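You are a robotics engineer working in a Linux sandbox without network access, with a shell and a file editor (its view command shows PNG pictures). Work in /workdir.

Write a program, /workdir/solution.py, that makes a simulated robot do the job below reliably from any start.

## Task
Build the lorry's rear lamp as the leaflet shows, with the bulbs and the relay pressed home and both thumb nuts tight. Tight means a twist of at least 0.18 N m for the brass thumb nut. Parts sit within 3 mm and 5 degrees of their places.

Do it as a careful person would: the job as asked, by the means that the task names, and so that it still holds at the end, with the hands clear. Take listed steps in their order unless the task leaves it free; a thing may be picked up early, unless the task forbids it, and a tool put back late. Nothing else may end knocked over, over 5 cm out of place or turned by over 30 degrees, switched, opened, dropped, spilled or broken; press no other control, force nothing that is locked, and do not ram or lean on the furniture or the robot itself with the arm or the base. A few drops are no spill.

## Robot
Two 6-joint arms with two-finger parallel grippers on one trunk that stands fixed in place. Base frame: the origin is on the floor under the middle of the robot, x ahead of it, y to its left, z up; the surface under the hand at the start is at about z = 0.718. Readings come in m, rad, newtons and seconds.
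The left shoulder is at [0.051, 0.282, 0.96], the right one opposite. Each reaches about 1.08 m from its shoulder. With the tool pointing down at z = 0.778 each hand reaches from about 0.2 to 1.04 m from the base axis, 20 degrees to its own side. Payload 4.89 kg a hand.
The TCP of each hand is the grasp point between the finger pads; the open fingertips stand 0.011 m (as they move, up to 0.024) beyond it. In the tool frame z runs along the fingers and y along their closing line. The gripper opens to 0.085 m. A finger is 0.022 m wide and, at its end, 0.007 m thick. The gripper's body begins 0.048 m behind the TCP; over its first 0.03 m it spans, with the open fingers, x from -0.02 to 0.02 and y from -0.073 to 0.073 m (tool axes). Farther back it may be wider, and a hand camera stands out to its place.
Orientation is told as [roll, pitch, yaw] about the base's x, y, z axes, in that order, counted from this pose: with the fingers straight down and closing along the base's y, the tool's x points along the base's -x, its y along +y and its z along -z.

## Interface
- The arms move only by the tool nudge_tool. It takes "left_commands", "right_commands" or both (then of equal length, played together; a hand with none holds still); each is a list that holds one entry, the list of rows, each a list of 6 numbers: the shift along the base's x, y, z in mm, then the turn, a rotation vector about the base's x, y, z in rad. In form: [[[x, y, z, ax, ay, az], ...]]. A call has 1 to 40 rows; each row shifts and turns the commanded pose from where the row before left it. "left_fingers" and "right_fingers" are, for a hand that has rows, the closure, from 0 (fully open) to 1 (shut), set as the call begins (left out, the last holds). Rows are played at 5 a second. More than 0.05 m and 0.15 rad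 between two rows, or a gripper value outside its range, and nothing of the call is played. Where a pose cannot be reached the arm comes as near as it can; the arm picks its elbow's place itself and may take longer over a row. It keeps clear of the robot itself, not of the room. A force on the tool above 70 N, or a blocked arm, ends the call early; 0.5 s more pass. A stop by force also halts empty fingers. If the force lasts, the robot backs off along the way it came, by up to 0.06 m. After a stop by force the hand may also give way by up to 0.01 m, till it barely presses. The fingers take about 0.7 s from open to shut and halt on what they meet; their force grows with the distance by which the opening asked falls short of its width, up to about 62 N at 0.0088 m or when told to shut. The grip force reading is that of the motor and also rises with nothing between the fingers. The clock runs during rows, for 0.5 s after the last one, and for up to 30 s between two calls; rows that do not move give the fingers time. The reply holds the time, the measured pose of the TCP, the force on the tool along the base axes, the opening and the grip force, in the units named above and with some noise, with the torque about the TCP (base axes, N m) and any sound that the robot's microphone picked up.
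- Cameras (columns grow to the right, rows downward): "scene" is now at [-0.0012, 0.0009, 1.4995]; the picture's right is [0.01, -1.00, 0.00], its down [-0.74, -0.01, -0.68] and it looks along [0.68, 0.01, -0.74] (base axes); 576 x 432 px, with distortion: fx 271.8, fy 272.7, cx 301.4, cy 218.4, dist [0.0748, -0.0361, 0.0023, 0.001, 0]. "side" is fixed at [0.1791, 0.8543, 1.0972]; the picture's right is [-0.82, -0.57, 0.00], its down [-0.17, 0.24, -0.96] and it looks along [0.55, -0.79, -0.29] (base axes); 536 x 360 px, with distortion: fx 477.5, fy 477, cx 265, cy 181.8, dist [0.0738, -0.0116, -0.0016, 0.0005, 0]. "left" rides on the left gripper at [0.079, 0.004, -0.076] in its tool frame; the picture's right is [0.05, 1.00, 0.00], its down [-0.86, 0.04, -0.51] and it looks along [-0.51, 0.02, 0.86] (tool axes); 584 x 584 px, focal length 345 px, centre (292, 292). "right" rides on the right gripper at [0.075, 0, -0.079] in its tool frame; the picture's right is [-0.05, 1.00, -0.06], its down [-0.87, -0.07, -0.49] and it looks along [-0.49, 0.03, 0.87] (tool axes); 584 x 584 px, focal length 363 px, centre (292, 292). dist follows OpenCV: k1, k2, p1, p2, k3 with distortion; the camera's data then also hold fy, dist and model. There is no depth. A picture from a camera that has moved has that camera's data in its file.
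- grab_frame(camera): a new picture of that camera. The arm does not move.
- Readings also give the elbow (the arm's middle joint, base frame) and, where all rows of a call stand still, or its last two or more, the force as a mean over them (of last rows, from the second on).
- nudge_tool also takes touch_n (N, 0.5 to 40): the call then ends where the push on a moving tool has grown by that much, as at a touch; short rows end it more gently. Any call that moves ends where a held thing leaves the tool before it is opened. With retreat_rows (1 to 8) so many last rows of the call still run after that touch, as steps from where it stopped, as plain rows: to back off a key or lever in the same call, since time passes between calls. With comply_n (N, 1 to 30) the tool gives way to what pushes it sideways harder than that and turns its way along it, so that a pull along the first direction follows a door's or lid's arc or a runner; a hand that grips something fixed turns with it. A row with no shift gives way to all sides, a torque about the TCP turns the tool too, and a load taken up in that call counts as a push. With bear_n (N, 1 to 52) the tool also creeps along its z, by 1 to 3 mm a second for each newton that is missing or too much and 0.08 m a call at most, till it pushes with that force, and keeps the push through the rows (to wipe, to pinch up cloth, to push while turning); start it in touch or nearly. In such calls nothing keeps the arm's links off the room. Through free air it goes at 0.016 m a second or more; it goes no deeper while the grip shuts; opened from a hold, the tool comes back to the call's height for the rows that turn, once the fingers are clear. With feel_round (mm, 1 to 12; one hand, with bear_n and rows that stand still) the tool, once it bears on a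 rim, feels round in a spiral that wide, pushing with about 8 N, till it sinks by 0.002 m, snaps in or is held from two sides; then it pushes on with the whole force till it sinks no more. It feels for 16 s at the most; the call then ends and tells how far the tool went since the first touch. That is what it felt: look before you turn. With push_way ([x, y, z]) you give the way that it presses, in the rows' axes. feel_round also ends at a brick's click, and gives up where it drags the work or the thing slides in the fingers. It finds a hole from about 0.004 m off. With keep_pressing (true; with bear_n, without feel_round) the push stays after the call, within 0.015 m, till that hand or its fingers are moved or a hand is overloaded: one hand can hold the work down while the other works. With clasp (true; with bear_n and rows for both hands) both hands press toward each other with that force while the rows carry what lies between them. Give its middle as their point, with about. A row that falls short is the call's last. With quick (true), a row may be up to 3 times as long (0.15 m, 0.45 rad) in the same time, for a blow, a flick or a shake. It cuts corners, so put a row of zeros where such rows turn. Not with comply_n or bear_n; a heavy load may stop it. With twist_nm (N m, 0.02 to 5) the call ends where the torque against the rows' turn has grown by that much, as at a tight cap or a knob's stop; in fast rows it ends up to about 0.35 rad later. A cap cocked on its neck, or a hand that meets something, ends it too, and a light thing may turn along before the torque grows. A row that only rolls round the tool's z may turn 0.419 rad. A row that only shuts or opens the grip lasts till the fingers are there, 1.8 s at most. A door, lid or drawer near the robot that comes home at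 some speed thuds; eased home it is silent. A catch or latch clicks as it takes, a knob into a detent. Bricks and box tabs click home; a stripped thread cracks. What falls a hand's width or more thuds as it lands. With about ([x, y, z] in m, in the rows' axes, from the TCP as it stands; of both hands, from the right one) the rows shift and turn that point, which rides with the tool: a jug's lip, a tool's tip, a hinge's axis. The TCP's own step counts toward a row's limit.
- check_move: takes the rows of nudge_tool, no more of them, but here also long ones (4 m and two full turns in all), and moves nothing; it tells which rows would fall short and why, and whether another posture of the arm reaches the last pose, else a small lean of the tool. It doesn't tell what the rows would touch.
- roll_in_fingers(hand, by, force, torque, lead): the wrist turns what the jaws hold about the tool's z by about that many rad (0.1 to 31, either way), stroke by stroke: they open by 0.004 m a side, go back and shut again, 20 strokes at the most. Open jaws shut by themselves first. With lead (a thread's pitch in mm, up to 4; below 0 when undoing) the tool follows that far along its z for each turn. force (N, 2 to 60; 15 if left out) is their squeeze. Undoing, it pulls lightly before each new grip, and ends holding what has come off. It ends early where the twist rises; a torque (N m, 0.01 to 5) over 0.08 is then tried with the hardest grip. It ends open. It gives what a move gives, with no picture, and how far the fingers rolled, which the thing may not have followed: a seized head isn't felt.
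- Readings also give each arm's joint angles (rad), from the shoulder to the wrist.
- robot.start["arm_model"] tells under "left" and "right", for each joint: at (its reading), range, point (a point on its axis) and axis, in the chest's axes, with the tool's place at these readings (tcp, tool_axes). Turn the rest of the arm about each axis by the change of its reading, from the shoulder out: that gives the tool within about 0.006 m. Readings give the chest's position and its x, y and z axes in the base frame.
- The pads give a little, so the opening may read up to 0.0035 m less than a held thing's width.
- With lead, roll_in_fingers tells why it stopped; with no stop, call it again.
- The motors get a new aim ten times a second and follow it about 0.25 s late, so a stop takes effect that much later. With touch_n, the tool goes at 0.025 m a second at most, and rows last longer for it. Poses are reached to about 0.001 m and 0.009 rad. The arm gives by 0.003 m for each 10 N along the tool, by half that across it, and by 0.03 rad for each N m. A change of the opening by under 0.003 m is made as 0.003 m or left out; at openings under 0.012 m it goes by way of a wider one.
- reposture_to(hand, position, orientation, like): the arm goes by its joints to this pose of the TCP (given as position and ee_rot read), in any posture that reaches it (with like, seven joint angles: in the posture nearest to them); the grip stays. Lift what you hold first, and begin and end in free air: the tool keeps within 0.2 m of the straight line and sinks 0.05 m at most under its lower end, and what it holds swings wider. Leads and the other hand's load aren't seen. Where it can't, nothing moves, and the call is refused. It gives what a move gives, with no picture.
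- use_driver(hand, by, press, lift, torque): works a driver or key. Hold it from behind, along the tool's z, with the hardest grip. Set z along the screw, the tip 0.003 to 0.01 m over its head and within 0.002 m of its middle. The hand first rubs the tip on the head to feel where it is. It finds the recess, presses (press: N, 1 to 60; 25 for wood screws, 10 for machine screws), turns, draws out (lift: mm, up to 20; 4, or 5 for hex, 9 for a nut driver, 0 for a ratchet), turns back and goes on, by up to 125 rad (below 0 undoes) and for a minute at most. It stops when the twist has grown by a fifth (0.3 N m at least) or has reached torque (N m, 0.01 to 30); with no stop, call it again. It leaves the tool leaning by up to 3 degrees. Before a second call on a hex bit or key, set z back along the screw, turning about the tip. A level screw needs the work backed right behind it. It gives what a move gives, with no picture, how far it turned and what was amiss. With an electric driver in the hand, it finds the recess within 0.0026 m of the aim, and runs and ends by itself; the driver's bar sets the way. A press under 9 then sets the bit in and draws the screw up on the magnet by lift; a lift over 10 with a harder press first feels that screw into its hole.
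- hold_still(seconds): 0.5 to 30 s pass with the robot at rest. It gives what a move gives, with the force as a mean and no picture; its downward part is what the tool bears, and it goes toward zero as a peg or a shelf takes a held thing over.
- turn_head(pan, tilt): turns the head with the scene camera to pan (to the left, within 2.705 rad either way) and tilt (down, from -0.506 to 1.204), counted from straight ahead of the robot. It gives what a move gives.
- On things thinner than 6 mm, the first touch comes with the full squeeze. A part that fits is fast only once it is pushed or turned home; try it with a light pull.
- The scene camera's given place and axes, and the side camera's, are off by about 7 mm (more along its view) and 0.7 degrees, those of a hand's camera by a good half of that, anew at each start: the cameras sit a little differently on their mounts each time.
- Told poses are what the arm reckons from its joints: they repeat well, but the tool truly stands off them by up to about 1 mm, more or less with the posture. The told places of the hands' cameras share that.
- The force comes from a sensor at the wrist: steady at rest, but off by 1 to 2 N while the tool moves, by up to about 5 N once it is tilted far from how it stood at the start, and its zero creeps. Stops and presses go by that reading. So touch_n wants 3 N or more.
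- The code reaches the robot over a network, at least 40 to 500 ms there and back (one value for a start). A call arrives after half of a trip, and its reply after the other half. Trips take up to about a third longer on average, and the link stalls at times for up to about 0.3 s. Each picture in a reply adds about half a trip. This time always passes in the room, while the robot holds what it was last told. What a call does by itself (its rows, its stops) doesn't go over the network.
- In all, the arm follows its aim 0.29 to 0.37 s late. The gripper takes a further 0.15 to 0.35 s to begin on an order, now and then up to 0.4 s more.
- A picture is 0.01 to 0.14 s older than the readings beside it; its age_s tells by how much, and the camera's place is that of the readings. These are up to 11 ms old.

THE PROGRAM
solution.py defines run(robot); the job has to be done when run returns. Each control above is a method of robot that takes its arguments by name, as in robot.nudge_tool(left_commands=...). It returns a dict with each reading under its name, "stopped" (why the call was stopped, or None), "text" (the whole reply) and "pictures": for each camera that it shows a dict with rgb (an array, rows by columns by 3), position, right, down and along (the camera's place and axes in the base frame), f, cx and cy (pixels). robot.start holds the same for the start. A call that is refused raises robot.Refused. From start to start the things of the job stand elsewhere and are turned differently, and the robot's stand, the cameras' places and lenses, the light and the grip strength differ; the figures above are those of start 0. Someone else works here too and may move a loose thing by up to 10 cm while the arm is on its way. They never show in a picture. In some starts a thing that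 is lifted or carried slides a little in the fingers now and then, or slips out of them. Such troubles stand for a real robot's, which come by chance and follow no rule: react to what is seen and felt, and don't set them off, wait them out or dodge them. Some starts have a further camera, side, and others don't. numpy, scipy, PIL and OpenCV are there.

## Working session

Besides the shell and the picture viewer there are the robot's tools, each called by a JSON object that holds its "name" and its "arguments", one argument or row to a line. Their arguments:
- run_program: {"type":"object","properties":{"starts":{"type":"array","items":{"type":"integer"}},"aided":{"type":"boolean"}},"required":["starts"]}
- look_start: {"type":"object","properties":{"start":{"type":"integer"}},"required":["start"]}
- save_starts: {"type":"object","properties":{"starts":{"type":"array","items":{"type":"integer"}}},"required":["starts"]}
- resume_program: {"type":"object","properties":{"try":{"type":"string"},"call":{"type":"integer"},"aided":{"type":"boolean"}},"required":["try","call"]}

Start 0 reads:
time: 0.0
left_position: [0.677, 0.2448, 1.0402]
left_ee_rot: [0.0, 0.0, 0.0]
left_wrist_force: [0.0, 0.0, 0.0]
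left_wrist_torque: [0.0, 0.0, 0.0]
left_opening: 0.0853
left_gripper_force: 0.1
left_joint angles: [0.066, 0.342, 0.0, 1.429, 1.772, 1.571, 0.065]
left_elbow: [0.2019, 0.404, 1.3599]
right_position: [0.6937, -0.2509, 0.9804]
right_ee_rot: [0.0, 0.0, -0.002]
right_wrist_force: [0.0, 0.0, 0.0]
right_wrist_torque: [0.0, 0.0, 0.0]
right_opening: 0.0853
right_gripper_force: 0.0
right_joint angles: [0.056, 0.414, 0.0, 1.485, 1.899, 1.571, 0.056]
right_elbow: [0.2301, -0.404, 1.3489]
chest position: [0.0001, 0.0001, 0.9599]
chest axes: [[1.0, -0.0003, 0.0], [0.0003, 1.0, 0.0], [0.0, 0.0, 1.0]]
head pan, tilt: [0.01, 0.829]
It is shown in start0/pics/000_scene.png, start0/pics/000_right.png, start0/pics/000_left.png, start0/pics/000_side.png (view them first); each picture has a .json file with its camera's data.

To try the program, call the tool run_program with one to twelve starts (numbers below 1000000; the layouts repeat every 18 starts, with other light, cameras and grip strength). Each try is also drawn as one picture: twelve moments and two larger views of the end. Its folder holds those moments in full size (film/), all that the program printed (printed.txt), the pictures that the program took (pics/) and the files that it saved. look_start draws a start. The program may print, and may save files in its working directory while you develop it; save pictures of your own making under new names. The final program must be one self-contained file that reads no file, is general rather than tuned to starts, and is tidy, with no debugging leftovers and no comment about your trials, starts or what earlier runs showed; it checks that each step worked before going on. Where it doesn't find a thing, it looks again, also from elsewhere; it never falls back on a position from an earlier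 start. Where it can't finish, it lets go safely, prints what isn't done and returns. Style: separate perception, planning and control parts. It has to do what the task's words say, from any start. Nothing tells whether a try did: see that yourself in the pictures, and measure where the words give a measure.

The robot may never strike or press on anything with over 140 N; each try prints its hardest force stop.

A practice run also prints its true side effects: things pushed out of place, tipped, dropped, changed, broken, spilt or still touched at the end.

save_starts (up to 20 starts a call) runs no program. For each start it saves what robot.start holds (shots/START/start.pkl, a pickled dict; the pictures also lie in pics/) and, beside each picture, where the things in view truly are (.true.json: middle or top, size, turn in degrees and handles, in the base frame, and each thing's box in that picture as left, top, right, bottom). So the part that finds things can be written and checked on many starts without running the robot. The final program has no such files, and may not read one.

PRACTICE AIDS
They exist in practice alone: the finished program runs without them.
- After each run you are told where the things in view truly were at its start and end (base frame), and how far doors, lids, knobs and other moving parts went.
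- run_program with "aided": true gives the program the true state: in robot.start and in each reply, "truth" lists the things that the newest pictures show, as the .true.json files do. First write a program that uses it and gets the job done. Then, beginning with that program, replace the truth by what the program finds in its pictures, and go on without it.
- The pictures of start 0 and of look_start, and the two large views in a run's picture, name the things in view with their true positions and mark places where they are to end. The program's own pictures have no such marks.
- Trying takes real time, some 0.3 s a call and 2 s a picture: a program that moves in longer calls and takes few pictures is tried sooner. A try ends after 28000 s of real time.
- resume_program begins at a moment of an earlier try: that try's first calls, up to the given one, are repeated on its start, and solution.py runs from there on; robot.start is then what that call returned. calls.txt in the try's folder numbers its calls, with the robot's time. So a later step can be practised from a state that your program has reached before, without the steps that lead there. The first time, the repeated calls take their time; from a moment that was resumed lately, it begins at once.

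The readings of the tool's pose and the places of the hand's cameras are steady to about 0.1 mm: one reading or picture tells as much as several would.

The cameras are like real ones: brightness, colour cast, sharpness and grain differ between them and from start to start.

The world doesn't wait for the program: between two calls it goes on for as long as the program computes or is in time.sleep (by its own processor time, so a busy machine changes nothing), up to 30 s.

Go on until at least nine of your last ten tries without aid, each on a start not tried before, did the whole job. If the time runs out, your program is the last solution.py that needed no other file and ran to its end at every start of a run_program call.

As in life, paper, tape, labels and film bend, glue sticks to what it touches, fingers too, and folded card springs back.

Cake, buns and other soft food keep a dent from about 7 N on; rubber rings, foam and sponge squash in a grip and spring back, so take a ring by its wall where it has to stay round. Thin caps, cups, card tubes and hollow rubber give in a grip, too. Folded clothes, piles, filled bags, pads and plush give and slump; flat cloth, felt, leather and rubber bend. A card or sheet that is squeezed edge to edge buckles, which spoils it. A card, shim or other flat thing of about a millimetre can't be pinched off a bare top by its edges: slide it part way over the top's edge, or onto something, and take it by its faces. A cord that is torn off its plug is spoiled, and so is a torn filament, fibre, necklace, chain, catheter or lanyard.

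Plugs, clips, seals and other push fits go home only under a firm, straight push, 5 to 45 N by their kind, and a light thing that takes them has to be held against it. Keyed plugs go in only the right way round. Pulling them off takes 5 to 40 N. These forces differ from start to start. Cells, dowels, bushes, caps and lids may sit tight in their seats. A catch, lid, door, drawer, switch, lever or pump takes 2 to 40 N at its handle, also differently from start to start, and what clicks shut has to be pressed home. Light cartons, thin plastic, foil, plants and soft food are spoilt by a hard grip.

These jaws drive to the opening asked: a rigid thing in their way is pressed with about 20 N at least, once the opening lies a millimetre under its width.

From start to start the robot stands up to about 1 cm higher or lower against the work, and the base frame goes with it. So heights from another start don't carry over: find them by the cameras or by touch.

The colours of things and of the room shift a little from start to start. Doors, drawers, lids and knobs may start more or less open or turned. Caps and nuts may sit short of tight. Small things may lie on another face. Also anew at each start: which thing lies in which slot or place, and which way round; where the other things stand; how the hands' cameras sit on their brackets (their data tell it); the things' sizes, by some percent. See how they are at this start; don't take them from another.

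```bash
cd /workdir; ls -laR . | head -60; nproc; free -g; python3 -c "import numpy, scipy, cv2, sys; print(sys.version, numpy.__version__, scipy.__version__, cv2.__version__)"; for f in start0/pics/*.json; do echo $f; cat $f; echo; done
```

```text
.:
total 16
drwxr-xr-x  4 agent agent 4096 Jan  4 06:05 .
drwxr-xr-x 22 root  root  4096 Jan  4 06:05 ..
drwxr-xr-x  2 agent agent 4096 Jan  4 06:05 pics
drwxr-xr-x  3 agent agent 4096 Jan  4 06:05 start0

./pics:
total 8
drwxr-xr-x 2 agent agent 4096 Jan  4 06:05 .
drwxr-xr-x 4 agent agent 4096 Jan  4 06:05 ..

./start0:
total 12
drwxr-xr-x 3 agent agent 4096 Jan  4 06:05 .
drwxr-xr-x 4 agent agent 4096 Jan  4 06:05 ..
drwxr-xr-x 2 agent agent 4096 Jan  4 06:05 pics

./start0/pics:
total 1688
drwxr-xr-x 2 agent agent   4096 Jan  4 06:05 .
drwxr-xr-x 3 agent agent   4096 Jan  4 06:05 ..
-rw-r--r-- 1 agent agent    199 Jan  1  1970 000_left.json
-rw-r--r-- 1 agent agent 444555 Jan  1  1970 000_left.png
-rw-r--r-- 1 agent agent    199 Jan  1  1970 000_right.json
-rw-r--r-- 1 agent agent 516766 Jan  1  1970 000_right.png
-rw-r--r-- 1 agent agent    275 Jan  1  1970 000_scene.json
-rw-r--r-- 1 agent agent 404019 Jan  1  1970 000_scene.png
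-rw-r--r-- 1 agent agent    277 Jan  1  1970 000_side.json
-rw-r--r-- 1 agent agent 331375 Jan  1  1970 000_side.png
2
               total        used        free      shared  buff/cache   available
Mem:               3           0           3           0           0           3
Swap:              0           0           0
3.13.15 (main, Aug  5 2026, 12:25:43) [GCC 15.3.0] 2.3.5 1.16.1 4.12.0
start0/pics/000_left.json
{"position": [0.5982, 0.2485, 1.1163], "right": [-0.0484, 0.9988, -0.0009], "down": [0.8613, 0.0422, 0.5063], "along": [0.5058, 0.0237, -0.8624], "f": 345.4, "cx": 292.0, "cy": 292.0, "age_s": 0.101}
start0/pics/000_right.json
{"position": [0.6195, -0.2498, 1.0597], "right": [0.0512, 0.9971, 0.0576], "down": [0.8689, -0.0729, 0.4897], "along": [0.4924, 0.0249, -0.8699], "f": 362.7, "cx": 292.0, "cy": 292.0, "age_s": 0.117}
start0/pics/000_scene.json
{"position": [-0.0012, 0.0009, 1.4995], "right": [0.011, -0.9999, 0.0], "down": [-0.7372, -0.0081, -0.6756], "along": [0.6756, 0.0074, -0.7372], "f": 271.8, "cx": 301.4, "cy": 218.4, "fy": 272.7, "dist": [0.0748, -0.0361, 0.0023, 0.001, 0], "model": "radial", "age_s": 0.118}
start0/pics/000_side.json
{"position": [0.1791, 0.8543, 1.0972], "right": [-0.8211, -0.5709, 0.0], "down": [-0.166, 0.2388, -0.9568], "along": [0.5462, -0.7856, -0.2908], "f": 477.5, "cx": 265.0, "cy": 181.8, "fy": 477.0, "dist": [0.0738, -0.0116, -0.0016, 0.0005, 0], "model": "radial", "age_s": 0.104}
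```

View /workdir/start0/pics/000_scene.png

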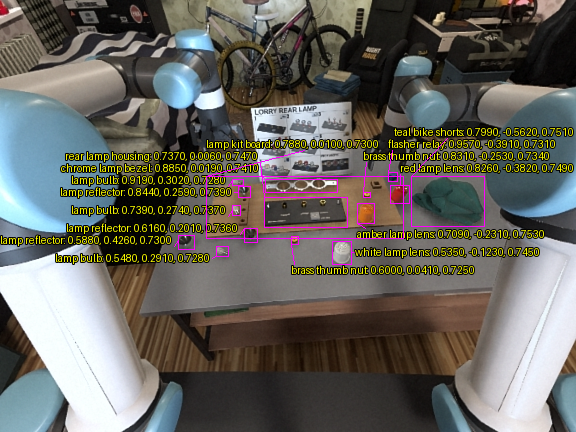

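View /workdir/start0/pics/000_right.png

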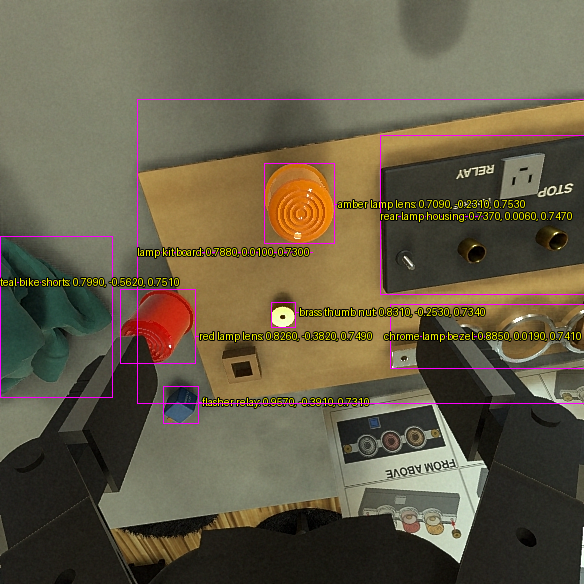

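View /workdir/start0/pics/000_left.png

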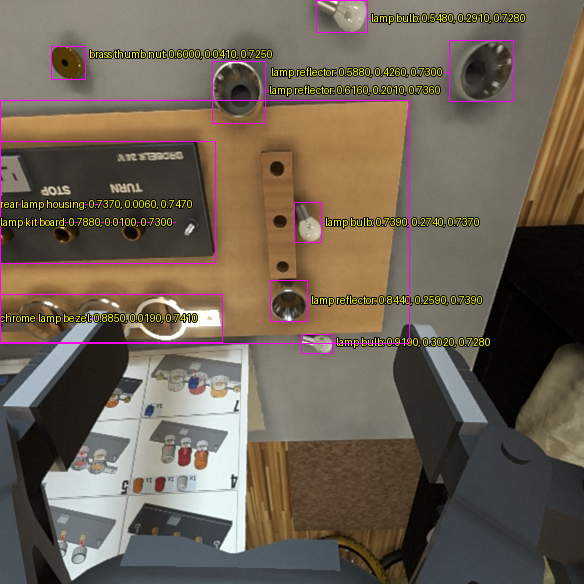

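View /workdir/start0/pics/000_side.png

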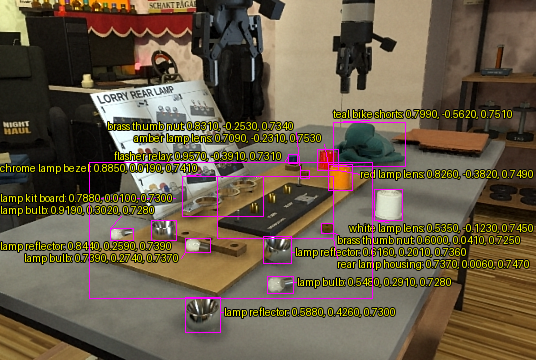

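{"name": "save_starts", "arguments": {
  "starts": [0,1,2,3,4,5,6,7,8,9,10,11,12,13,14,15,16,17]
}}

```text
shots/0: start.pkl, pics/000_scene.true.json, pics/000_right.true.json, pics/000_left.true.json, pics/000_side.true.json
shots/1: start.pkl, pics/000_scene.true.json, pics/000_right.true.json, pics/000_left.true.json, pics/000_side.true.json
shots/2: start.pkl, pics/000_scene.true.json, pics/000_right.true.json, pics/000_left.true.json, pics/000_side.true.json
shots/3: start.pkl, pics/000_scene.true.json, pics/000_right.true.json, pics/000_left.true.json, pics/000_side.true.json
shots/4: start.pkl, pics/000_scene.true.json, pics/000_right.true.json, pics/000_left.true.json, pics/000_side.true.json
shots/5: start.pkl, pics/000_scene.true.json, pics/000_right.true.json, pics/000_left.true.json, pics/000_side.true.json
shots/6: start.pkl, pics/000_scene.true.json, pics/000_right.true.json, pics/000_left.true.json, pics/000_side.true.json
shots/7: start.pkl, pics/000_scene.true.json, pics/000_right.true.json, pics/000_left.true.json, pics/000_side.true.json
shots/8: start.pkl, pics/000_scene.true.json, pics/000_right.true.json, pics/000_left.true.json, pics/000_side.true.json
shots/9: start.pkl, pics/000_scene.true.json, pics/000_right.true.json, pics/000_left.true.json, pics/000_side.true.json
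shots/10: start.pkl, pics/000_scene.true.json, pics/000_right.true.json, pics/000_left.true.json, pics/000_side.true.json
shots/11: start.pkl, pics/000_scene.true.json, pics/000_right.true.json, pics/000_left.true.json, pics/000_side.true.json
shots/12: start.pkl, pics/000_scene.true.json, pics/000_right.true.json, pics/000_left.true.json, pics/000_side.true.json
shots/13: start.pkl, pics/000_scene.true.json, pics/000_right.true.json, pics/000_left.true.json, pics/000_side.true.json
shots/14: start.pkl, pics/000_scene.true.json, pics/000_right.true.json, pics/000_left.true.json, pics/000_side.true.json
shots/15: start.pkl, pics/000_scene.true.json, pics/000_right.true.json, pics/000_left.true.json, pics/000_side.true.json
shots/16: start.pkl, pics/000_scene.true.json, pics/000_right.true.json, pics/000_left.true.json, pics/000_side.true.json
shots/17: start.pkl, pics/000_scene.true.json, pics/000_right.true.json, pics/000_left.true.json, pics/000_side.true.json
```

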